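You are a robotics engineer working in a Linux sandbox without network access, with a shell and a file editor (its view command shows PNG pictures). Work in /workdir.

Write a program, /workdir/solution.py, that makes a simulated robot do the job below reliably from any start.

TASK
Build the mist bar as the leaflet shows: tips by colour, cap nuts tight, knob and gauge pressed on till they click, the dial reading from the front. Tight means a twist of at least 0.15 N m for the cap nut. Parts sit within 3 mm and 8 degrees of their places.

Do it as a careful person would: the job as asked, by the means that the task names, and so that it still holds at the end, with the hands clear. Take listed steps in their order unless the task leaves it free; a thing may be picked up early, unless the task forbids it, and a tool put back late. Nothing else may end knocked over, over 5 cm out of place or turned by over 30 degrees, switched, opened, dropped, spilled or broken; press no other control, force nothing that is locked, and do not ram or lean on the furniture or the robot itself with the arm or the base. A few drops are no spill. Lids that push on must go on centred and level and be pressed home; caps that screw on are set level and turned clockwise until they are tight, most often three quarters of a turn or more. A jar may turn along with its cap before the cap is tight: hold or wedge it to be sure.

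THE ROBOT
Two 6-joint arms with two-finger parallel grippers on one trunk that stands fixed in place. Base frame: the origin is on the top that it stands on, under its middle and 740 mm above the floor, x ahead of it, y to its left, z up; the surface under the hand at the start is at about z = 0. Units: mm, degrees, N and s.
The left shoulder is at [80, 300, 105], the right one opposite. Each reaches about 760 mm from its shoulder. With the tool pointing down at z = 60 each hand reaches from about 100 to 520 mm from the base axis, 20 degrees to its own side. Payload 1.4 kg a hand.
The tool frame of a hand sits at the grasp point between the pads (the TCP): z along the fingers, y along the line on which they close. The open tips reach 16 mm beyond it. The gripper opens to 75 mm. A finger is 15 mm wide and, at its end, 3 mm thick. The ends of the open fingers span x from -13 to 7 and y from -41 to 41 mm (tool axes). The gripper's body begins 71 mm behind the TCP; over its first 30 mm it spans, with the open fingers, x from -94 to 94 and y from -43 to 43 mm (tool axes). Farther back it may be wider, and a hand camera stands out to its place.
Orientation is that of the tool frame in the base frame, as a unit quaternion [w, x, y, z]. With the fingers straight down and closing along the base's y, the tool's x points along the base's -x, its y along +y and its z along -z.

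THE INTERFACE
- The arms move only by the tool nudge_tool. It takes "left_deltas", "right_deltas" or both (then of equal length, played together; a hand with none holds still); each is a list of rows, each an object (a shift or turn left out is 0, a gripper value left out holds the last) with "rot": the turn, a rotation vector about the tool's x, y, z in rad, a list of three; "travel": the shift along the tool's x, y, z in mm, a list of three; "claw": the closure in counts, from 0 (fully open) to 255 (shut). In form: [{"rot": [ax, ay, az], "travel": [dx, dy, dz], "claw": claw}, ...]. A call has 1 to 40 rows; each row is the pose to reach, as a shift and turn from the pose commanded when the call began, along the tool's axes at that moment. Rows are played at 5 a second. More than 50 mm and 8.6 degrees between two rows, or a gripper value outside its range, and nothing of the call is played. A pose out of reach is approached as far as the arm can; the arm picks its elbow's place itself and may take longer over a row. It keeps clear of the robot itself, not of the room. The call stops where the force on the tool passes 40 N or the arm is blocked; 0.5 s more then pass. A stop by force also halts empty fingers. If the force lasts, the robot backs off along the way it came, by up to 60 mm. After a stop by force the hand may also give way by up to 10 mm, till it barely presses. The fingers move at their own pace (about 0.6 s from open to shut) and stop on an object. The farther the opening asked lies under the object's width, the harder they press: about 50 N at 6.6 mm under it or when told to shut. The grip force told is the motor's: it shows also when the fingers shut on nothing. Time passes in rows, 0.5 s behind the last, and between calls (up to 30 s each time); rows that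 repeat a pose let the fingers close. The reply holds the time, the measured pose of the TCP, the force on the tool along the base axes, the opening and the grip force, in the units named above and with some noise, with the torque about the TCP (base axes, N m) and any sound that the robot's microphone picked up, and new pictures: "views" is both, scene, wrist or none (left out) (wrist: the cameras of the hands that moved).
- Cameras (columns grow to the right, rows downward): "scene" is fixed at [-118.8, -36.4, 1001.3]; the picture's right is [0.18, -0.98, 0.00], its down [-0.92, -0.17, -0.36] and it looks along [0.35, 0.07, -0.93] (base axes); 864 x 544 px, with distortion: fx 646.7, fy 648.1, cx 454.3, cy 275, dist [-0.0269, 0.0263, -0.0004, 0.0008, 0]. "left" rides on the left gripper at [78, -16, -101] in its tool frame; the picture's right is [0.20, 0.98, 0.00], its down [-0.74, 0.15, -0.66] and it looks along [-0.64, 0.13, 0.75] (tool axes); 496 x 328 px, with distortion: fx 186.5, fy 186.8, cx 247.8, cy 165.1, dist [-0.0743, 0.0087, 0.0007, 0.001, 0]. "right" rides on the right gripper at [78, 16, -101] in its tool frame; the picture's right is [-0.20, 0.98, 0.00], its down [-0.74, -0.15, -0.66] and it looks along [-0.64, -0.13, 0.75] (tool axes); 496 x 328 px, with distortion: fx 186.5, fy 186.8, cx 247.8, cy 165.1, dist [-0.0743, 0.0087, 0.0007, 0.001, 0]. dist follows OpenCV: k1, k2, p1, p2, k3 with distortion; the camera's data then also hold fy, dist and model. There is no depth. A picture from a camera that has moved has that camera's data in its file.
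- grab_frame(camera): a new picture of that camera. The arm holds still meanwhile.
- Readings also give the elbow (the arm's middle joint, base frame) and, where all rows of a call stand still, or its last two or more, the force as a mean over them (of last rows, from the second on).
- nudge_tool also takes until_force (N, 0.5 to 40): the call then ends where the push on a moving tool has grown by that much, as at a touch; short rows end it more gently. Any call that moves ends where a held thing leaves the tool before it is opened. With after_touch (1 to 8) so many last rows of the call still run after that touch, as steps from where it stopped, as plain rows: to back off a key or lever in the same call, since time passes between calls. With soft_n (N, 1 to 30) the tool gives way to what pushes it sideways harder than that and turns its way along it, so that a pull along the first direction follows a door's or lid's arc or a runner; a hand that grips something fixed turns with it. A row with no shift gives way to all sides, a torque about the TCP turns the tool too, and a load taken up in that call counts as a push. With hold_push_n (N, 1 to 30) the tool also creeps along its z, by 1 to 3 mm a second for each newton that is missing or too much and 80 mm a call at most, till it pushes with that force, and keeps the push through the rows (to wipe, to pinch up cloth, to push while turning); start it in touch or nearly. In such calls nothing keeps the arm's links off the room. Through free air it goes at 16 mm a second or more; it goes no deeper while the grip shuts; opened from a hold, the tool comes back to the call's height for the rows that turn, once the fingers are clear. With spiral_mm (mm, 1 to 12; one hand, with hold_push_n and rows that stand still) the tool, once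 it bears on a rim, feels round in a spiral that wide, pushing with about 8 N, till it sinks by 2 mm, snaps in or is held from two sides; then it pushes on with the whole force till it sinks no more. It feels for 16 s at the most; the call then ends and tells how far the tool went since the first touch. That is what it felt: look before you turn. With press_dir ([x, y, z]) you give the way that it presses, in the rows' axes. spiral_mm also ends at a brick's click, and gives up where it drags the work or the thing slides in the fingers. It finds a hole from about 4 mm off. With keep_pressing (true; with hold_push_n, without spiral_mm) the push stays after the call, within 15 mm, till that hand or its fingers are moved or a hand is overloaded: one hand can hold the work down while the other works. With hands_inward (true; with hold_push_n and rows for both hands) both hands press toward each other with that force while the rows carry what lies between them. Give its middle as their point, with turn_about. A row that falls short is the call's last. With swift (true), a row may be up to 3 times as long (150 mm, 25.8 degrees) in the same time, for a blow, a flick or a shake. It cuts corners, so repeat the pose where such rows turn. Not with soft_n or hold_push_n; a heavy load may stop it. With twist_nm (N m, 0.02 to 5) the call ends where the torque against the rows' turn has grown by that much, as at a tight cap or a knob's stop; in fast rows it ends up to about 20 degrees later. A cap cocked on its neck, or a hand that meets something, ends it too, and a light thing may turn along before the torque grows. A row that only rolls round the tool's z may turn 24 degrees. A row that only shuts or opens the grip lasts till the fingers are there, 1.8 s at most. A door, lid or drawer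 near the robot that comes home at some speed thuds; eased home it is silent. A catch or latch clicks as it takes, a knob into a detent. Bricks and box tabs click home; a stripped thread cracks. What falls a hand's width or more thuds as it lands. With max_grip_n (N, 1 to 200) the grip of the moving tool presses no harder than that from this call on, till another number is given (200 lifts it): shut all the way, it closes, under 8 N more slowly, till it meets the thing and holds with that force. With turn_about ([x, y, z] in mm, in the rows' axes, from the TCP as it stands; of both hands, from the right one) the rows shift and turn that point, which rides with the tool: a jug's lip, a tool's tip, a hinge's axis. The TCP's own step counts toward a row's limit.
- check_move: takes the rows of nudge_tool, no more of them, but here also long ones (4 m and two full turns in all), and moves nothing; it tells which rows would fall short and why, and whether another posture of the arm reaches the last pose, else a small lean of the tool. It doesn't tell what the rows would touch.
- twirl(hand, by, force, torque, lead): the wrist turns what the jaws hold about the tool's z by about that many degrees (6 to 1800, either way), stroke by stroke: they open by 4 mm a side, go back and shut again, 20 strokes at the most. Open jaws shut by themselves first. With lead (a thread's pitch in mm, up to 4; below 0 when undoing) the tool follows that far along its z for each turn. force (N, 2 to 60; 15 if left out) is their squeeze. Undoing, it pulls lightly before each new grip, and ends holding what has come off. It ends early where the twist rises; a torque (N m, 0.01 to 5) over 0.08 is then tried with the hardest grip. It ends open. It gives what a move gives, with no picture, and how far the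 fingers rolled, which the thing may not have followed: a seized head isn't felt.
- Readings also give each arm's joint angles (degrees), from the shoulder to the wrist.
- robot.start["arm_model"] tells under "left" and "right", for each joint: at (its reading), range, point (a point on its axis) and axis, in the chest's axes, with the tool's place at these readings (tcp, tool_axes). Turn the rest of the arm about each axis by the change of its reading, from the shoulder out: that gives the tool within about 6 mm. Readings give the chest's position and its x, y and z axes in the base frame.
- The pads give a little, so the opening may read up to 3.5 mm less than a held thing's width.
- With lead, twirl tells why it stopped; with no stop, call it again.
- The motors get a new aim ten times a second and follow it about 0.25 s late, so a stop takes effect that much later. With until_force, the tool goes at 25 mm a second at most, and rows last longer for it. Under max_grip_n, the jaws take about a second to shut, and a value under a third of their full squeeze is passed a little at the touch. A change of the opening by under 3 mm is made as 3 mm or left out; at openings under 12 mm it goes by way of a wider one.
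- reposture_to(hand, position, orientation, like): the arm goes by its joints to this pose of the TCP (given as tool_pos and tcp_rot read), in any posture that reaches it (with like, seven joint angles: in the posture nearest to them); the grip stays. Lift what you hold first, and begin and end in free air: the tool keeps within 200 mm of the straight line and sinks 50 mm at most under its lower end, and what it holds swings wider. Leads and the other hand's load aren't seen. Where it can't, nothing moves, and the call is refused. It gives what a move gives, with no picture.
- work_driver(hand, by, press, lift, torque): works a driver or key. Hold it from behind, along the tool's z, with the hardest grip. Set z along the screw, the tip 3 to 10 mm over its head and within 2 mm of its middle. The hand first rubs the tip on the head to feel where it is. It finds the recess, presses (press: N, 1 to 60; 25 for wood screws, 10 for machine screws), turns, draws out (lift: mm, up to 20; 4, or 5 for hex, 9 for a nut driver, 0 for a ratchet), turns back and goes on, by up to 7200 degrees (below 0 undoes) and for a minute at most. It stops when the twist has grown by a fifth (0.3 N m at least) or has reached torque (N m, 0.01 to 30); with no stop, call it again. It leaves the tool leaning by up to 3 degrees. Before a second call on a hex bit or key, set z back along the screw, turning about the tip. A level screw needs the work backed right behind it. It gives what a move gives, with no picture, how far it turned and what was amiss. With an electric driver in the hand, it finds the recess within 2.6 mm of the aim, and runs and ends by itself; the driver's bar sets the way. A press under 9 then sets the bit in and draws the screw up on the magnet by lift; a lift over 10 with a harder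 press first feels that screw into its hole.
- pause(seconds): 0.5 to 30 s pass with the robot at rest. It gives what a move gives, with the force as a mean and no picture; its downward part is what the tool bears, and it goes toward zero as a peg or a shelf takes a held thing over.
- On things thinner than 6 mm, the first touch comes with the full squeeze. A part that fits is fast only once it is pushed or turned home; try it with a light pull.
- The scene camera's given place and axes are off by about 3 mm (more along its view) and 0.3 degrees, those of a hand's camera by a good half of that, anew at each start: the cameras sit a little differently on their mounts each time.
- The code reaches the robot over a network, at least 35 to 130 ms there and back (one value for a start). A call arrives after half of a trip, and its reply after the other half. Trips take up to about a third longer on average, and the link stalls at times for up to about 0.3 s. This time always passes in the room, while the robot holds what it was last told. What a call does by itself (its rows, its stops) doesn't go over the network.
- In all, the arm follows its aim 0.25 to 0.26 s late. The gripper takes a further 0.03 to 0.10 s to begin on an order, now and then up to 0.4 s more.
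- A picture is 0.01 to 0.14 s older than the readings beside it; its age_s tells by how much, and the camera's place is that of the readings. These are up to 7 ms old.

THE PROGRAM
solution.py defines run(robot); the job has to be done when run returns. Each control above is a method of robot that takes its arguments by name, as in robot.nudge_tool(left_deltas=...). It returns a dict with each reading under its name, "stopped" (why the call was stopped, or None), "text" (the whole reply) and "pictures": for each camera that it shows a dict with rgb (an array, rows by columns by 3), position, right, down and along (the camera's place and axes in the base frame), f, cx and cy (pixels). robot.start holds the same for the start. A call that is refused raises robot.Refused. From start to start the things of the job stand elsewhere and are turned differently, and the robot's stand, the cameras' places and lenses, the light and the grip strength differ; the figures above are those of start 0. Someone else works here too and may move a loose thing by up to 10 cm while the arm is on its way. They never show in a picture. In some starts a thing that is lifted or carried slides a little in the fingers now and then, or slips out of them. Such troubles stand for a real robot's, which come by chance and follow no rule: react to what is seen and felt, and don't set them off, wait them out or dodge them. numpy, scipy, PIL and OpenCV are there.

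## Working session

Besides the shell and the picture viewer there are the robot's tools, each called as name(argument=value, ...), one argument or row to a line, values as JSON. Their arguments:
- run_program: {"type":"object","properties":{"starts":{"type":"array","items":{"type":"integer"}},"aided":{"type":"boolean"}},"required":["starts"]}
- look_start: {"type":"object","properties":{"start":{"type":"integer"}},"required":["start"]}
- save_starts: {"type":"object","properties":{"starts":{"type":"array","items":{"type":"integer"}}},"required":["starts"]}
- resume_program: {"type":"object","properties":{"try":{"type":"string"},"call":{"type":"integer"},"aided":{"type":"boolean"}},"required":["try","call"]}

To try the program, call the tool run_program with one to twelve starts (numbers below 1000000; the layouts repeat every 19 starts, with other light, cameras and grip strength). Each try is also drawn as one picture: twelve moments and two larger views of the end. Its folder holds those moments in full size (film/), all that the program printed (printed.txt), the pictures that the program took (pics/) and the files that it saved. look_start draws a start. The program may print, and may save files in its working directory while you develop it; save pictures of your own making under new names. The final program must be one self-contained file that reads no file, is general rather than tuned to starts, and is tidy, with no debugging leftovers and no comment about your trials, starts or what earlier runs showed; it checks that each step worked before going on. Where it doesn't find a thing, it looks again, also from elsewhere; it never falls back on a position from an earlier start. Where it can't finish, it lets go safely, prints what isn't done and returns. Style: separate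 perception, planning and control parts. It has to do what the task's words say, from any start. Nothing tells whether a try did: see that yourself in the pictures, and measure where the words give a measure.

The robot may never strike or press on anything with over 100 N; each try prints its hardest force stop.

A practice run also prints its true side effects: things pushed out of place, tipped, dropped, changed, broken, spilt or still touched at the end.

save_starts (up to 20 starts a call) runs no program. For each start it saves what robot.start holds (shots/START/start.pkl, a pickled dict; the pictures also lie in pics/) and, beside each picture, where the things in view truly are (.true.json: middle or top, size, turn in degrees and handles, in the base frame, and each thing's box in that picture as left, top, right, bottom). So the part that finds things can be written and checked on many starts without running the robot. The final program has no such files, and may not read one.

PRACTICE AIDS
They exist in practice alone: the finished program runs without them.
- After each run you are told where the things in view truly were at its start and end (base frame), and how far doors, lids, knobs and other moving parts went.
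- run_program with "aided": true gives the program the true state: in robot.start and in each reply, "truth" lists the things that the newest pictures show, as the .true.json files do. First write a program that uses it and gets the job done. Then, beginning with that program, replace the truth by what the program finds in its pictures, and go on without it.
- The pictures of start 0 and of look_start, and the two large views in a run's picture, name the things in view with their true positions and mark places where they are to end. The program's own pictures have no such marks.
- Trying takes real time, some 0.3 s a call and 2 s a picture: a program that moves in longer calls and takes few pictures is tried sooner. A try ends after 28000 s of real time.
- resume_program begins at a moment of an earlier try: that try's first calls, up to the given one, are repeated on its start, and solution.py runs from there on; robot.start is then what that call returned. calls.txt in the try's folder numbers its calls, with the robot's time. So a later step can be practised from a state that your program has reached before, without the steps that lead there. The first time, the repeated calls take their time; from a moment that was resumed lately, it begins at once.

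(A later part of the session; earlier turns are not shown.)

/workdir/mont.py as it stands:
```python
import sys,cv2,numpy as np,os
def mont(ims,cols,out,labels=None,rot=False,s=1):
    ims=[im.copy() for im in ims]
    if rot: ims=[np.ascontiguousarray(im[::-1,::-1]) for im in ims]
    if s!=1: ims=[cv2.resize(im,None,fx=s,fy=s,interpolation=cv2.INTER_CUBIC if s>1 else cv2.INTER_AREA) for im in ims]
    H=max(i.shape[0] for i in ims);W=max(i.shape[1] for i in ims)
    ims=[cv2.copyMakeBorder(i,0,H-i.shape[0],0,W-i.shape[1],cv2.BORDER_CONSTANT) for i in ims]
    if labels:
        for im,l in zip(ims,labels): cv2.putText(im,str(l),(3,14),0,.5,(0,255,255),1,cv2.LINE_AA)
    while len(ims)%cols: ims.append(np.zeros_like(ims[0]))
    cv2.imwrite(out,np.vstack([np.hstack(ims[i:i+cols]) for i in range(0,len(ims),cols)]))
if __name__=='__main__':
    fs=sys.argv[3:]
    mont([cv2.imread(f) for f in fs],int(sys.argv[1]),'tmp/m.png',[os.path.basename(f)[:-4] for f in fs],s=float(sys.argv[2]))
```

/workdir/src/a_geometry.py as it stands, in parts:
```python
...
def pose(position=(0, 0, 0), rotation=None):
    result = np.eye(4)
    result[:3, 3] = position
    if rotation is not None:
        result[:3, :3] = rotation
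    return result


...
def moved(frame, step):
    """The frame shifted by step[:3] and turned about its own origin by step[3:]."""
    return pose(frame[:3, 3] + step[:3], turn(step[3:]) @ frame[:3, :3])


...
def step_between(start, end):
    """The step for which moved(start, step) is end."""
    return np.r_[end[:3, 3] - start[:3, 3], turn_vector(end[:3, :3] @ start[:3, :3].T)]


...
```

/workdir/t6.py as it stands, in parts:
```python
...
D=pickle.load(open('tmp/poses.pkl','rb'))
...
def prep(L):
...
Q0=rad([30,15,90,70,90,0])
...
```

```bash
cd /workdir && cat dev0.py && cat t5.py && cat t6.py
```

```text
"""offline geometry + calibration study"""
exec(open('/workdir/src/a_geometry.py').read())
import pickle
np.set_printoptions(precision=2, suppress=True, linewidth=170)
from kin0 import Chain,jq,q2R
class Turned:
    def __init__(s,profile,rims=None):
        s.profile=np.array(profile,float); s.rims=range(len(profile)) if rims is None else rims; s.build()
    def build(s):
        s.z0=s.profile[:,1].min()-1
        poly=np.vstack([[0,s.profile[0,1]],s.profile,[0,s.profile[-1,1]]])
        g=np.zeros((int((s.profile[:,1].max()+2-s.z0)*5),int(s.profile[:,0].max()*5+10)),'u1')
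        full=np.vstack([poly,poly[::-1]*[-1,1]])
        cv2.fillPoly(g,[np.round((full-[0,s.z0])*5*16).astype('i4')],1,shift=4)
        s.grid=cv2.erode(g,np.ones((3,3),'u1'))>0
    def inside(s,P):
        i=np.clip(np.round((P[...,2]-s.z0)*5).astype(int),0,s.grid.shape[0]-1); j=np.minimum(np.round(np.hypot(P[...,0],P[...,1])*5).astype(int),s.grid.shape[1]-1)
        return s.grid[i,j]
    def edges(s,eye,gap):
        P=[];T=[];ID=[]
        for k in s.rims:
            r,z=s.profile[k]; n=max(8,int(2*np.pi*r/gap)); a=np.arange(n)*2*np.pi/n
            P.append(np.c_[r*np.cos(a),r*np.sin(a),np.full(n,z)]);T.append(np.c_[-np.sin(a),np.cos(a),0*a]);ID+=[k]*n
        rho=np.hypot(*eye[:2]);phi=heading_of(eye)
        for k,((r0,z0),(r1,z1)) in enumerate(zip(s.profile,s.profile[1:])):
            if z1-z0<1.5: continue
            c=(r0+(r1-r0)/(z1-z0)*(eye[2]-z0))/max(rho,1e-6)
            if abs(c)>=.95: continue
            n=max(1,int((z1-z0)*rho/norm(eye)/gap));t=(np.arange(n)+.5)/n
            for a in phi+np.arccos(c)*np.array([-1,1]):
                A=np.array([r0*np.cos(a),r0*np.sin(a),z0]);B=np.array([r1*np.cos(a),r1*np.sin(a),z1])
                P.append(A+t[:,None]*(B-A));T.append(np.tile(unit(B-A),(n,1)));ID+=[100+k]*n
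        return np.vstack(P),np.vstack(T),np.array(ID)
class Comp:
    def __init__(s,lines,boxes,turned): s.lines=[np.array(l,float) for l in lines];s.boxes=np.array(boxes,float);s.turned=turned
    def inside(s,P):
        m=np.zeros(P.shape[:-1],bool)
        for lo,hi in s.boxes: m|=((P>lo+.2)&(P<hi-.2)).all(-1)
        for at,t in s.turned: m|=t.inside(P-at)
        return m
    def edges(s,eye,gap):
        P=[];T=[];ID=[]
        for k,(A,B) in enumerate(s.lines):
            n=max(1,int(norm(B-A)/gap/2));t=(np.arange(n)+1)/(n+1)
            P.append(A+t[:,None]*(B-A));T.append(np.tile(unit(B-A),(n,1)));ID.append(np.full(n,k))
        for k,(at,t) in enumerate(s.turned):
            p,tt,i=t.edges(eye-at,gap);P.append(p+at);T.append(tt);ID.append(i+1000*(k+1))
        return np.vstack(P),np.vstack(T),np.concatenate(ID)
MARCH=np.r_[np.arange(.6,6,.6),np.arange(6,44,2.)]
def outline(shape,eye,gap):
    P,T,ID=shape.edges(eye,gap)
    v=~shape.inside(P[:,None]+unit(eye-P)[:,None]*MARCH[:,None]).any(1)
    return P[v],T[v],ID[v]
def rect(x0,x1,y0,y1,z): c=[(x0,y0,z),(x1,y0,z),(x1,y1,z),(x0,y1,z)]; return [(c[i],c[(i+1)%4]) for i in range(4)]
CACHE={}
class Pic:
    def __init__(s,d):
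        s.d=d;s.rgb=d['rgb'];s.f=np.array([d['f'],d['fy']]);s.c=np.array([d['cx'],d['cy']]);s.dist=d['dist']
        s.read=pose(d['position'],Rotation.from_matrix(np.array([d['right'],d['down'],d['along']]).T).as_matrix()); s.free=np.ones(s.rgb.shape[:2],'u1')
    @property
    def sm(s):
        if CACHE.get('id') is not s: CACHE.update(id=s,v=cv2.GaussianBlur(s.rgb.astype('f4'),(0,0),.6))
        return CACHE['v']
    def pixels(s,X):
        z=np.maximum(X[...,2],1e-3);x,y=X[...,0]/z,X[...,1]/z;k1,k2,p1,p2,k3=s.dist;r2=x*x+y*y;g=1+r2*(k1+r2*(k2+r2*k3))
        return np.stack([x*g+2*p1*x*y+p2*(r2+2*x*x),y*g+p1*(r2+2*y*y)+2*p2*x*y],-1)*s.f+s.c
def match(pic,shape,T,reach,shift=None):
    eye=inverse(T)[:3,3]; dist=norm(eye) if isinstance(shape,Turned) else max(100,norm(eye*[1,.5,1]))
    P,Tg,ID=outline(shape,eye,2*dist/pic.f[0])
    X=apply(T,P);u=pic.pixels(X);t=pic.pixels(apply(T,P+.01*Tg))-u;t=unit(t);n=t[:,::-1]*[1,-1]
    if shift is not None: u=u+shift
    H,W=pic.free.shape;m=reach+3
    ok=(u[:,0]>m)&(u[:,0]<W-m)&(u[:,1]>m)&(u[:,1]<H-m)&(X[:,2]>20)
    P,ID,u,t,n=P[ok],ID[ok],u[ok],t[ok],n[ok]
    ok=pic.free[u[:,1].astype(int),u[:,0].astype(int)]>0
    P,ID,u,t,n=P[ok],ID[ok],u[ok],t[ok],n[ok]
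    if not len(P): return P,ID,n,np.zeros(0),np.zeros(0)
    sN=np.arange(-reach-1,reach+1.01,.5)
    g=(u[:,None]+sN[:,None]*n[:,None]).astype('f4')
    prof=sum(cv2.remap(pic.sm,(g+k*t[:,None]).astype('f4'),None,cv2.INTER_CUBIC) for k in(-.7,.7))/2
    G=norm(prof[:,2:]-prof[:,:-2],axis=2);sN=sN[1:-1]
    pk=(G[:,1:-1]>=G[:,2:])&(G[:,1:-1]>=G[:,:-2])
    sc=np.sqrt(G[:,1:-1])*pk*np.exp(-.5*(sN[1:-1]/reach)**2*1.5)
    j=sc.argmax(1)+1;i=np.arange(len(j));a,b,c=G[i,j-1],G[i,j],G[i,j+1]
    off=sN[j]+.25*(a-c)/np.minimum(a-2*b+c,-1e-6)
    w=np.clip((b-5)/15,0,1)*(sc.max(1)>0)
    ok=w>0
    return P[ok],ID[ok],n[ok],((u*n).sum(1)+off)[ok],w[ok]
def port(r,ri,h=12.3): return Turned([(r,0),(r,h),(ri,h),(ri,-20)],[0,1,2])
def hole(r): return Turned([(r,0),(r,.01)],[0])
SH={'green strainer':Turned([(5.5,0),(5.5,22),(8.5,22),(8.5,26),(3.5,26),(3.5,36)],[0,2,3,5]),
 'black seal':Turned([(3.4,0),(8.5,0),(8.5,4),(3.4,4)],[1,2,3]),
 'tip':Turned([(8.5,0),(8.5,3),(6,3),(5.5,15),(3.5,18)],[0,1,3]),
 'cap nut':Turned([(15.8,0),(15.8,25),(6.5,25),(6.5,5)],[0,1,2]),
 'brass valve spool':Turned([(5.5,0),(7,3),(7,26),(4,26),(4,38)],[1,2,4]),
 'orange valve knob':Turned([(17,0),(17,15),(15,18)],[0,1,2]),
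 'pressure gauge':Turned([(4,0),(4,10),(8,10),(8,22),(19.9,22),(19.9,38)],[4,5])}
for c in('red','yellow','blue'): SH[c+' spray tip']=SH['tip']
BAR=Comp(rect(-25,25,-160,160,32)+[l for y in(60,0,-60) for l in rect(-23,-14,y-20,y+20,32)[1:2]],[[(-25,-160,0),(25,160,32)],[(16,82,0),(60,102,42)],[(16,-102,0),(60,-82,42)]],
  [(np.array([7,y,32.]),port(*a)) for y,a in((125,(12.8,7.5)),(60,(11,6.5)),(0,(11,6.5)),(-60,(11,6.5)),(-125,(12.8,4.7)))])
def load(run):
    log=pickle.load(open(run+'/log.pkl','rb'));out=[]
    for i,(n,k,o) in enumerate(log):
        if 'left_tool_pos' in o: last=o
        for c,p in (o.get('pictures') or {}).items():
            if c=='scene': continue
            pic=Pic(p);pic.hand=c;pic.o=last;pic.truth=o.get('truth');pic.i=i;pic.q=jq(last,c);pic.width=last[c+'_width']
            pic.tool=pose(last[c+'_tool_pos'],q2R(last[c+'_tcp_rot']));pic.mount=inverse(pic.tool)@pic.read;out.append(pic)
    return log,out
def finger_hulls(w):
    sec=[(15.5,5.5,-5,2.5),(0,6,-13,6),(-14,6.5,-25,8),(-36,7,-48,17),(-55,7,-80,25),(-70,7,-94,25)]
    out=[]
    for sg in(-1,1):
        for a,b in zip(sec,sec[1:]):
            out.append(np.array([(x,sg*(w/2+y),z) for z,xf,xr,th in(a,b) for x,y in((xf,0),(xf,th),(xr,0),(xr,th*.5))]))
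    out.append(np.array([(x,y,z) for x in(8,-90) for y in(-60,60) for z in(-62,-130)]))
    return out
def gmask(pic):
    m=np.zeros(pic.free.shape,'u1');Ti=inverse(pic.mount)
    for h in finger_hulls(pic.width):
        X=apply(Ti,h);X[:,2]=np.maximum(X[:,2],15);u=np.clip(pic.pixels(X),-500,1500);cv2.fillConvexPoly(m,cv2.convexHull(u.astype('i4')),1)
    pic.free=1-cv2.dilate(m,np.ones((13,13),'u1'))
def draw(pic,items,s=3,box=None):
    im=cv2.resize(pic.d['rgb'][...,::-1],None,fx=s,fy=s,interpolation=cv2.INTER_CUBIC)
    for shape,T in items:
        eye=inverse(T)[:3,3];P,_,_=outline(shape,eye,1.5*norm(eye)/pic.f[0]);X=apply(T,P)
        for u in pic.pixels(X[X[:,2]>10]):
            if abs(u).max()<2000: cv2.circle(im,tuple(int(v) for v in np.round(((u+.5)*s-.5)*8)),4,(255,0,255),-1,cv2.LINE_AA,3)
    return im if box is None else im[box[1]*s:box[3]*s,box[0]*s:box[2]*s]
def truth_items(T):
    out=[]
    for t in T:
        if t['name'] in SH and t['tilt']<3: out.append((t['name'],pose([*t['centre'][:2],t['foot_top_z'][0]])))
    return out
def solve(res,x,prior,scale=.5,it=3):
    """res(x)->(r,w)"""
    for _ in range(it):
        r,J=jacobian(lambda y:res(y)[0],x);w=res(x)[1]/(1+(r/scale)**2)/.25
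        H=J.T@(J*w[:,None]);x=x-np.linalg.solve(H+prior,J.T@(w*r)+prior@x)
    return x,H,r

def tensor(pic):
    sm=pic.sm
    if 'tid' not in CACHE or CACHE['tid'] is not pic:
        gx=cv2.Sobel(sm,5,1,0)/8;gy=cv2.Sobel(sm,5,0,1)/8
        CACHE.update(tid=pic,t=np.stack([(gx*gx).sum(2),(gx*gy).sum(2),(gy*gy).sum(2)],-1)*pic.free[...,None])
    return CACHE['t']
def shift_search(pic,shape,T,R):
    eye=inverse(T)[:3,3];P,Tg,ID=outline(shape,eye,2*norm(eye)/pic.f[0])
    u=pic.pixels(apply(T,P));t=unit(pic.pixels(apply(T,P+.01*Tg))-u);n=t[:,::-1]*[1,-1]
    H,W=pic.free.shape
    if u.min()<3 or u[:,0].max()>W-4 or u[:,1].max()>H-4 or pic.free[u[:,1].astype(int),u[:,0].astype(int)].mean()<.8: return None,0
    d=np.arange(-R,R+1);ui=np.round(u).astype(int)
    S=tensor(pic)[np.clip(ui[:,1,None,None]+d[:,None],0,H-1),np.clip(ui[:,0,None,None]+d,0,W-1)]
    a=(S*np.c_[n[:,0]**2,2*n[:,0]*n[:,1],n[:,1]**2][:,None,None]).sum(-1);b=S[...,0]+S[...,2]-a
    sc=((a-b)/(a+b+60)).mean(0)
    i,j=np.unravel_index(sc.argmax(),sc.shape)
    return np.array([d[j],d[i]],float),sc.max()
from dev0 import *
prior=np.diag(1/np.array([3,3,3,.02,.02,.02])**2)/9
out={}
for s,b0 in ((0,(371.5,33,0)),(1,(371.5,-60,0)),(5,(378,-57,0.5)),(15,(365,-5.3,.5))):
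    pics,bar=pickle.load(open(f'tmp/all{s}.pkl','rb'));bar=pose([b0[0],b0[1],0],turn([0,0,rad(b0[2])]))
    for p in pics: p.T=p.T0
    for stage in range(5):
        Hs=np.eye(3)*1e-3;gs=np.zeros(3)
        for p in pics:
            parts=[(SH[n],T,False) for n,T in truth_items(p.truth)];x=step_between(p.T0,p.T);p.H=np.zeros((6,6));p.med=9;isbar=np.zeros(0)
            for it,R in enumerate((10,4,3,2) if stage==0 else (4,2,0)):
                M=[]
                items=parts+([] if stage==0 else [(t,bar@pose(at),True) for at,t in BAR.turned] if R else [(BAR,bar,True)])
                for sh,T,ib in items:
                    X=apply(inverse(p.T),T[:3,3])
                    if sh is not BAR and (X[2]<30 or norm(X)>400 or abs(X[0]/X[2])>1.6): continue
                    d=None
                    if R:
                        d,sc=shift_search(p,sh,inverse(p.T)@T,R)
                        if sc<.3: continue
                    P,ID,n,d,w=match(p,sh,inverse(p.T)@T,1.5 if R else 2,d);M.append((apply(T,P),n,d,w*(.3 if ib and stage==0 else 1),np.full(len(w),ib)))
                if not M: break
                P,n,d,w,isbar=[np.concatenate(a) for a in zip(*M)]
                if len(P)<5: break
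                x,H,r=solve(lambda x:((p.pixels(apply(inverse(moved(p.T0,x)),P))*n).sum(1)-d,w),x,prior,scale=max(.8,R/3),it=4);p.T=moved(p.T0,x);p.H=H;p.med=np.median(abs(r))
            if isbar.sum()>30 and p.med<.5:
                Pb=apply(inverse(bar),P)
                f=lambda y:(p.pixels(apply(inverse(moved(p.T,y[:6])),np.where(isbar[:,None],apply(moved(bar,np.array([y[6],y[7],0,0,0,y[8]])),Pb),P)))*n).sum(1)-d
                r,J=jacobian(f,np.zeros(9));ww=w/(1+(r/1.)**2);HH=J.T@(J*ww[:,None]);g=J.T@(ww*r);K=HH[6:,:6]@np.linalg.inv(HH[:6,:6]+prior/4)
                Hs+=HH[6:,6:]-K@HH[:6,6:];gs+=g[6:]-K@g[:6]
        if stage==0:
            good=[p for p in pics if p.med<.5 and np.sqrt(np.diag(np.linalg.inv(p.H)))[:3].max()<1]
            A=[]
            for p in good:
                for at,t in BAR.turned:
                    T=inverse(p.T)@bar@pose(at)
                    if T[2,3]<50 or norm(T[:3,3])>300: continue
                    d,sc=shift_search(p,t,T,10)
                    if sc>.35: A.append((p,at+[0,0,8],p.pixels(apply(T,[0,0,8]))+d))
            from scipy.optimize import least_squares
            mv=lambda y:moved(bar,np.array([y[0],y[1],0,0,0,y[2]/100]))
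            r=least_squares(lambda y:np.concatenate([p.pixels(apply(inverse(p.T)@mv(y),P))-u for p,P,u in A]),np.zeros(3),loss='cauchy');bar=mv(r.x);print(len(good),len(A),np.median(abs(r.fun)))
        y=-1.5*np.linalg.solve(Hs,gs);bar=moved(bar,np.array([y[0],y[1],0,0,0,y[2]]))
        print(s,' bar',bar[:3,3],deg(heading_of(bar[:3,0])),'med',np.percentile([p.med for p in pics],[25,50,75]))
    pickle.dump((pics,bar),open(f'tmp/all{s}.pkl','wb'))
    for h in HANDS: out[s,h]=[dict(q=p.q,T=p.T,H=p.H,med=p.med,mount=p.mount,tool=p.tool,ch=p.ch,F=p.o[h+'_force'],cmd=p.o.get('_cmd',{}).get(h)) for p in pics if p.hand==h]
pickle.dump(out,open('tmp/poses.pkl','wb'))
from dev0 import *
from scipy.optimize import least_squares
D=pickle.load(open('tmp/poses.pkl','rb'))
MASS=[0,1.47,.98,.47,.40,.9]
def grav(ch,q):
    p,R,P,A,F=ch.fk(q,True)
    com=[P[1],(P[1]+P[2])/2,(P[2]+P[3])/2,(P[3]+P[4])/2,P[5],P[5]+R[:,2]*40]
    return np.array([sum(np.cross(com[k]-P[i],[0,0,-9.81e-3*MASS[k]])@A[i] for k in range(i,6)) for i in range(6)])
def prep(L):
    prev=None;dirn=np.zeros(6)
    for o in L:
        if prev is not None:
            dq=o['q']-prev;dirn=np.where(abs(dq)>rad(.3),np.sign(dq),dirn)
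        o['dir']=dirn.copy();prev=o['q'];o['g']=grav(o['ch'],o['q'])
        w,V=np.linalg.eigh(o['H']);S=np.linalg.inv(o['H']+np.diag([1e-4]*3+[1]*3));o['sd']=np.sqrt(np.diag(S))
        o['L']=np.linalg.cholesky(np.linalg.inv(S*4+np.diag([.2]*3+[.001]*3)**2)).T
    return [o for o in L if o['med']<.5 and o['sd'][:3].max()<1.2]
Q0=rad([30,15,90,70,90,0])
def fit(L,terms):
    n=6+6*len(terms)
    def feat(o): return dict(off=np.ones(6),gain=o['q']-Q0,grav=o['g']/np.array([1,5,5,1,1,1]),dir=o['dir'],gsign=np.tanh(o['g']/.02),sq=(o['q']-Q0)**2)
    def pred(o,x):
        f=feat(o);dq=sum(f[t]*x[6+6*i:12+6*i] for i,t in enumerate(terms))
        return pose(*o['ch'].fk(o['q']+dq))@moved(o['mount'],x[:6])
    sd=np.r_[[2]*3,[.004]*3,[.06]*(n-6)]
    r=least_squares(lambda x:np.concatenate([x/sd]+[o['L']@step_between(o['T'],pred(o,x)) for o in L]),np.zeros(n),x_scale=sd,loss='soft_l1',max_nfev=25)
    E=np.array([step_between(o['T'],pred(o,r.x)) for o in L]);E[:,3:]=deg(E[:,3:])
    print('  ',terms,'cost %.0f'%r.cost,'rms',np.sqrt((E**2).mean(0)),'mount',r.x[:3],deg(r.x[3:6]))
    if len(terms)>2:
        for i,t in enumerate(terms): print('       ',t,deg(r.x[6+6*i:12+6*i]))
if __name__=='__main__':
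  for k,L in D.items():
    L=prep(L);print(k,len(L),np.median([o['sd'] for o in L],0)*[1,1,1,57,57,57])
    if len(L)<10: continue
    for terms in(['off'],['off','gain','grav','dir']): fit(L,terms)
```

```bash
cd /workdir && cat lab.py kin0.py vis0.py src/a_geometry.py solution.py
```

```text
"""Exploration helpers (development only)."""
import pickle, time, os, numpy as np
from scipy.spatial.transform import Rotation as Rot
np.set_printoptions(precision=2, suppress=True, linewidth=170)
def q2R(q): return Rot.from_quat([q[1],q[2],q[3],q[0]]).as_matrix()
def R2q(R):
    x,y,z,w=Rot.from_matrix(R).as_quat(); return [float(w),float(x),float(y),float(z)]
def rv(v): return Rot.from_rotvec(v).as_matrix()
def logR(R): return Rot.from_matrix(R).as_rotvec()
DOWN=np.diag([-1.,1,-1])
def ori(yaw,tilt=0,side=0):
    """yaw: heading; tilt>0: fingers point outward"""
    return rv([0,0,np.radians(yaw)])@rv([0,-np.radians(tilt),0])@rv([np.radians(side),0,0])@DOWN
class Lab:
    def __init__(s,robot):
        s.r=robot; s.last=robot.start; s.log=[('start',{},robot.start)]
        s.cmd={h:s.pose(h) for h in('left','right')}
    def pose(s,h): return np.array(s.last[h+'_tool_pos']),q2R(s.last[h+'_tcp_rot'])
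    def call(s,name,**k):
        t=time.time(); o=getattr(s.r,name)(**k); o['_real']=time.time()-t
        o['_cmd']={h:(c[0].copy(),c[1].copy()) for h,c in s.cmd.items()}
        s.log.append((name,k,o))
        if 'left_tool_pos' in o: s.last=o
        return o
    def rep(s,h,p,R):
        old=s.cmd[h]; s.cmd[h]=(np.array(p,float),R)
        try: return s.call('reposture_to',hand=h,position=[float(x) for x in p],orientation=R2q(R))
        except s.r.Refused as e: s.cmd[h]=old; print('refused',h,p,e)
    def go(s,h,p=None,R=None,step=25,claw=None,hold=0,**k):
        p0,R0=s.cmd[h]; p=p0 if p is None else np.array(p,float); R=R0 if R is None else R
        d=R0.T@(p-p0); w=logR(R0.T@R)
        n=int(max(1,np.ceil(np.linalg.norm(d)/step),np.ceil(np.degrees(np.linalg.norm(w))/6)))
        n=min(n,40-hold)
        rows=[dict(travel=(d*min(1,i/n)).tolist(),rot=(w*min(1,i/n)).tolist()) for i in range(1,n+1+hold)]
        if claw is not None:
            for r in rows: r['claw']=claw
        s.cmd[h]=(p,R)
        o=s.call('nudge_tool',**{h+'_deltas':rows},**k)
        if o['stopped']: print('STOP',o['stopped']); s.cmd[h]=s.pose(h)
        return o
    def show(s,h,tag=''):
        p,R=s.pose(h); c=s.cmd[h]
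        print(tag,h,'t',s.last['time_s'],'pos',p,'err',p-c[0],'rot',np.degrees(logR(R@c[1].T)),'F',s.last[h+'_force'],'w',s.last[h+'_width'],'q',s.last[h+'_joint angles'],'real %.1f'%s.last.get('_real',0))
    def save(s,name='log.pkl'): pickle.dump(s.log,open(name,'wb'))
from lab import *
class Chain:
    def __init__(s,m,chest):
        idx=[0,1,3,4,5,6]; s.idx=idx
        s.at=np.radians(np.array(m['at'])[idx]); s.pt=np.array(m['point'])[idx]+chest; s.ax=np.array(m['axis'])[idx]
        s.ax/=np.linalg.norm(s.ax,axis=1)[:,None]
        s.tcp=np.array(m['tcp'])+chest; s.R=np.array(m['tool_axes']).T
        s.R=Rot.from_matrix(s.R).as_matrix()
        s.lim=np.radians(np.array(m['range'])[idx])
    def fk(s,q,frames=False):
        R=np.eye(3);t=np.zeros(3);P=[];A=[];F=[]
        for i in range(6):
            P.append(R@s.pt[i]+t);A.append(R@s.ax[i])
            Ri=rv(s.ax[i]*(q[i]-s.at[i])); t=t+R@(s.pt[i]-Ri@s.pt[i]); R=R@Ri;F.append((R,t))
        if frames: return R@s.tcp+t,R@s.R,np.array(P),np.array(A),F
        return R@s.tcp+t,R@s.R
def jq(o,h): return np.radians(np.array(o[h+'_joint angles'])[[0,1,3,4,5,6]])
def ik(ch,p,R,q0,it=60):
    q=np.array(q0,float)
    for _ in range(it):
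        pp,RR,P,A,_F=ch.fk(q,True)
        e=np.r_[(p-pp)/200,logR(R@RR.T)]
        if np.linalg.norm(e)<1e-5: break
        J=np.vstack([np.cross(A,pp-P).T/200,A.T])
        d=np.linalg.solve(J.T@J+1e-4*np.eye(6),J.T@e); q=np.clip(q+d*min(1,.4/abs(d).max()),ch.lim[:,0],ch.lim[:,1])
    return q,np.linalg.norm(e)
class Lab2(Lab):
    def __init__(s,robot,off):
        super().__init__(robot); st=robot.start
        s.ch={h:Chain(st['arm_model'][h],np.array(st['chest position'])) for h in('left','right')}; s.off={h:np.radians(v) for h,v in off.items()}
    def conv(s,h,p,R):
        q,e=ik(s.ch[h],np.array(p,float),R,jq(s.last,h))
        if e>1e-3: print('IK miss',h,p,e)
        return s.ch[h].fk(q-s.off[h])
    def trep(s,h,p,R): return s.rep(h,*s.conv(h,p,R))
    def tgo(s,h,p,R,**k): return s.go(h,*s.conv(h,p,R),**k)
    def true(s,h): return s.ch[h].fk(jq(s.last,h)+s.off[h])
    def heading(s,h,p): return np.degrees(np.arctan2(p[1]-(300 if h=='left' else -300),p[0]-60))
import numpy as np, cv2, pickle
def project(pic,P):
    R=np.array([pic['right'],pic['down'],pic['along']]); X=(np.asarray(P,float)-pic['position'])@R.T
    x,y=X[...,0]/X[...,2],X[...,1]/X[...,2]; k1,k2,p1,p2,k3=pic['dist']; r2=x*x+y*y
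    g=1+k1*r2+k2*r2*r2+k3*r2**3
    return np.stack([pic['f']*(x*g+2*p1*x*y+p2*(r2+2*x*x))+pic['cx'],pic['fy']*(y*g+p1*(r2+2*y*y)+2*p2*x*y)+pic['cy']],-1)
def ray(pic,u):
    K=np.array([[pic['f'],0,pic['cx']],[0,pic['fy'],pic['cy']],[0,0,1]])
    n=cv2.undistortPoints(np.array(u,float).reshape(-1,1,2),K,np.array(pic['dist'])).reshape(-1,2)
    d=np.c_[n,np.ones(len(n))]@np.array([pic['right'],pic['down'],pic['along']]); return d
def onz(pic,u,z):
    d=ray(pic,u); return pic['position']+d*((z-pic['position'][2])/d[:,2])[:,None]
"""Builds the mist bar with a two-armed robot.

The joint readings are some degrees off, so the program calibrates both arms
against the bar and steers every grasp and every insertion by the hand cameras.

Parts of this file: geometry, models, perception, planning, control, the job.
Lengths are in mm, angles in radians unless a name says degrees, and poses are
4 x 4 matrices.
"""
import itertools
from dataclasses import dataclass, field

import cv2
import numpy as np
from scipy import ndimage
from scipy.spatial.transform import Rotation

# =============================================================================
# Geometry
# =============================================================================

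X_AXIS, Y_AXIS, Z_AXIS = np.eye(3)
HANDS = ("left", "right")
rad, deg, norm = np.radians, np.degrees, np.linalg.norm


def unit(v):
    return v / np.maximum(norm(v, axis=-1, keepdims=True), 1e-12)


def wrap(angle):
    return (angle + np.pi) % (2 * np.pi) - np.pi


def turn(vector):
    """Rotation matrix of a rotation vector."""
    return cv2.Rodrigues(np.asarray(vector, float))[0]


def turn_vector(matrix):
    return Rotation.from_matrix(matrix).as_rotvec()


def turn_onto(a, b):
    """The smallest rotation that takes the unit vector a to the unit vector b."""
    axis = np.cross(a, b)
    if norm(axis) < 1e-9:
        return np.eye(3) if a @ b > 0 else turn(np.pi * unit(np.cross(a, np.roll(a, 1) + 0.1)))
    return turn(unit(axis) * np.arctan2(norm(axis), a @ b))


def angle_between(a, b):
    return np.arctan2(norm(np.cross(a, b)), a @ b)


def heading_of(v):
    return np.arctan2(v[1], v[0])


def pose(position=(0, 0, 0), rotation=None):
    result = np.eye(4)
    result[:3, 3] = position
    if rotation is not None:
        result[:3, :3] = rotation
    return result


def inverse(frame):
    return pose(-frame[:3, 3] @ frame[:3, :3], frame[:3, :3].T)


def apply(frame, points):
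    return np.asarray(points, float) @ frame[:3, :3].T + frame[:3, 3]


def moved(frame, step):
    """The frame shifted by step[:3] and turned about its own origin by step[3:]."""
    return pose(frame[:3, 3] + step[:3], turn(step[3:]) @ frame[:3, :3])


def raised(frame, height):
    return pose(frame[:3, 3] + height * Z_AXIS, frame[:3, :3])


def step_between(start, end):
    """The step for which moved(start, step) is end."""
    return np.r_[end[:3, 3] - start[:3, 3], turn_vector(end[:3, :3] @ start[:3, :3].T)]


def jacobian(function, x, delta=1e-4):
    value = function(x)
    return value, np.stack([(function(x + e) - value) / delta for e in delta * np.eye(len(x))], -1)
import sys, os, io, contextlib
sys.path.insert(0,'/workdir')
from kin0 import *
def run(robot):
    L=Lab2(robot,dict(left=[0]*6,right=[0]*6))
    rng=np.random.default_rng(int(abs(robot.start['left_tool_pos'][2])*10))
    T=robot.start['truth']
    nuts=[t['centre'][1] for t in T if t['name']=='cap nut']; ybar=np.mean(nuts)
    try:
      for h,sg in(('left',1),('right',-1)):
        g='right' if h=='left' else 'left'
        L.rep(g,(250,-sg*480,150),ori(-sg*43))
        L.rep(h,(260,sg*300,150),ori(0))
        for c in (0,85,170,215,255): L.go(h,claw=c,hold=4,views='wrist')
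        n=0
        while n<36:
            p=np.array([rng.uniform(150,335),rng.uniform(-20,380)*sg,rng.uniform(90,170)])
            hd=L.heading(h,p)
            if np.hypot(p[0]-60,p[1]-sg*300)<170 or np.hypot(*p[:2])<230: continue
            if n%3: yaw=np.degrees(np.arctan2(ybar-p[1],450-p[0]))+rng.uniform(-40,40)
            else: yaw=hd+rng.uniform(-90,90)
            R=ori(yaw,rng.uniform(-25,20),rng.uniform(-15,15))
            q,e=ik(L.ch[h],p,R,np.radians([0,20,85,70,90,0]))
            if e>1e-3 or (q-L.ch[h].lim[:,0]).min()<.12 or (L.ch[h].lim[:,1]-q).min()<.12: continue
            if L.ch[h].fk(q,True)[2][4][0]>410: continue
            L.go(h,p,R,hold=2,views='wrist'); n+=1
            if n%6==0:
                for k in range(3):
                    L.go(h,p+rng.normal(0,3,3),R@rv(rng.normal(0,.015,3)),hold=2,views='wrist')
        L.rep(h,(260,sg*300,150),ori(0))
    finally: L.save()
```

```bash
cd /workdir && cat t7.py; cat > t8.py <<'EOF'
from t6 import *
def fit2(L,terms,show=False):
    sds=dict(off=[.06]*6,tool=[5]*3+[.08]*3,world=[5]*3+[.08]*3,base=[5]*3+[.03]*3,grav=[.03]*6,gain=[.03]*6,dir=[.01]*6,mount=[2]*3+[.004]*3)
    sd=np.concatenate([sds[t] for t in terms])
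    def pred(o,x):
        v={t:x[6*i:6*i+6] for i,t in enumerate(terms)};z=np.zeros(6)
        dq=v.get('off',z)+v.get('grav',z)*o['g']/np.array([1,5,5,1,1,1])+v.get('gain',z)*(o['q']-Q0)+v.get('dir',z)*o['dir']
        T=pose(*o['ch'].fk(o['q']+dq))
        T=moved(np.eye(4),v.get('base',z))@moved(T,v.get('world',z))@moved(np.eye(4),v.get('tool',z))
        return T@moved(o['mount'],v.get('mount',z))
    r=least_squares(lambda x:np.concatenate([x/sd]+[o['L']@step_between(o['T'],pred(o,x)) for o in L]),np.zeros(len(sd)),x_scale=sd,loss='soft_l1',max_nfev=25)
    E=np.array([step_between(o['T'],pred(o,r.x)) for o in L]);E[:,3:]=deg(E[:,3:])
    print('  ',terms,'cost %.0f'%r.cost,'rms',np.sqrt((E**2).mean(0)))
    if show:
        for i,t in enumerate(terms): 
            v=r.x[6*i:6*i+6];print('       ',t,deg(v) if t in('off','grav','gain','dir') else np.r_[v[:3],deg(v[3:])])
    return E
if __name__=='__main__':
  for k,L in D.items():
    L=prep(L);print(k,len(L))
    if len(L)<15: continue
    fit2(L,['off','mount']);fit2(L,['tool']);fit2(L,['world','mount']);fit2(L,['off','tool'],True)
EOF
time OMP_NUM_THREADS=1 python t8.py
```

```text
from dev0 import *
from mont import mont
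pics,bar=pickle.load(open('tmp/all0.pkl','rb'))
ps=[p for p in pics if p.hand=='right'][7:40:6];ims=[];lab=[]
for p in ps:
    ims.append(draw(p,[(BAR,inverse(p.T)@bar)]+[(SH[n],inverse(p.T)@T) for n,T in truth_items(p.truth)],2,(0,0,496,230)));lab.append(f'{p.med:.2f} {deg(p.q).round()}')
mont(ims,2,'tmp/m.png',lab)
(0, 'left') 44
   ['off', 'mount'] cost 555 rms [3.09 1.51 2.39 0.22 0.74 0.19]
   ['tool'] cost 1402 rms [3.95 1.94 4.31 0.8  1.95 0.32]
   ['world', 'mount'] cost 1207 rms [4.26 1.69 3.33 0.46 1.47 0.36]
   ['off', 'tool'] cost 553 rms [3.08 1.51 2.38 0.22 0.73 0.19]
        off [-1.03  0.08  1.17 -1.73 -2.82  0.11]
        tool [ 0.4   1.17 -7.31 -0.13  0.07 -0.95]
(0, 'right') 47
   ['off', 'mount'] cost 1439 rms [5.3  5.56 2.47 0.43 1.14 0.29]
   ['tool'] cost 3595 rms [8.53 8.79 3.97 1.86 2.35 0.7 ]
   ['world', 'mount'] cost 2058 rms [3.35 4.3  2.72 1.08 1.01 0.29]
   ['off', 'tool'] cost 1434 rms [5.29 5.56 2.46 0.44 1.14 0.29]
        off [-2.32  3.08 -3.71  4.85 -0.31 -1.46]
        tool [-2.94 -1.66  6.34  0.05  0.77 -1.45]
(1, 'left') 48
   ['off', 'mount'] cost 554 rms [2.28 1.55 1.8  0.34 0.72 0.19]
   ['tool'] cost 681 rms [2.25 1.45 2.04 0.39 0.74 0.19]
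   ['world', 'mount'] cost 464 rms [2.27 1.43 1.65 0.25 0.62 0.21]
   ['off', 'tool'] cost 551 rms [2.27 1.56 1.8  0.34 0.71 0.19]
        off [ 0.14  0.13  0.72 -1.    0.15  0.16]
        tool [ 0.87  0.44 -5.52 -0.41  0.28 -0.57]
(1, 'right') 54
   ['off', 'mount'] cost 771 rms [3.22 2.27 3.35 0.72 0.68 0.16]
   ['tool'] cost 1487 rms [3.48 2.8  3.38 1.15 0.95 0.22]
   ['world', 'mount'] cost 1234 rms [2.86 2.51 3.53 1.09 0.77 0.15]
   ['off', 'tool'] cost 767 rms [3.23 2.28 3.35 0.72 0.68 0.16]
        off [ 0.67 -0.45  2.03 -2.98  0.11  0.98]
        tool [-0.56  2.54 -8.5   0.07 -0.27  0.21]
(5, 'left') 44
   ['off', 'mount'] cost 769 rms [2.25 4.59 2.88 0.33 0.48 0.19]
   ['tool'] cost 2139 rms [3.52 4.82 5.13 1.32 1.53 0.38]
   ['world', 'mount'] cost 1462 rms [3.18 3.04 3.73 0.61 1.   0.23]
   ['off', 'tool'] cost 767 rms [2.24 4.6  2.88 0.33 0.48 0.19]
        off [-0.65  2.15 -0.92  1.71  1.65 -0.88]
        tool [-3.68  2.76 -1.23 -0.1   0.17 -0.04]
(5, 'right') 57
   ['off', 'mount'] cost 866 rms [2.96 1.75 2.44 0.38 0.59 0.15]
   ['tool'] cost 2003 rms [2.9  2.42 2.66 0.78 1.51 0.24]
   ['world', 'mount'] cost 1488 rms [3.43 1.74 2.42 0.53 1.02 0.31]
   ['off', 'tool'] cost 863 rms [2.99 1.75 2.42 0.39 0.6  0.15]
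        off [ 0.   -0.38  2.41 -3.12 -1.56  0.53]
        tool [ 1.31  0.19 -6.95 -0.13 -0.31  0.81]
(15, 'left') 54
   ['off', 'mount'] cost 376 rms [1.42 1.08 1.02 0.25 0.38 0.16]
   ['tool'] cost 1011 rms [1.34 1.66 2.11 0.61 0.74 0.19]
   ['world', 'mount'] cost 798 rms [1.29 1.55 2.03 0.41 0.51 0.23]
   ['off', 'tool'] cost 374 rms [1.42 1.08 1.02 0.25 0.38 0.16]
        off [ 0.59  0.37  0.23 -0.77  1.5   0.63]
        tool [ 0.89  0.33 -2.53 -0.12 -0.13 -1.38]
(15, 'right') 43
   ['off', 'mount'] cost 1258 rms [3.57 6.12 2.79 0.46 0.78 0.2 ]
   ['tool'] cost 3898 rms [8.47 6.93 4.22 2.66 2.56 0.56]
   ['world', 'mount'] cost 2168 rms [3.83 5.14 4.   1.45 1.35 0.25]
   ['off', 'tool'] cost 1255 rms [3.55 6.13 2.79 0.46 0.78 0.2 ]
        off [-2.03  3.41 -1.71  3.52  0.23  0.14]
        tool [-5.44 -0.42 -4.86  0.07  0.27  0.51]
real	0m42.421s
user	0m42.242s
sys	0m0.056s
```

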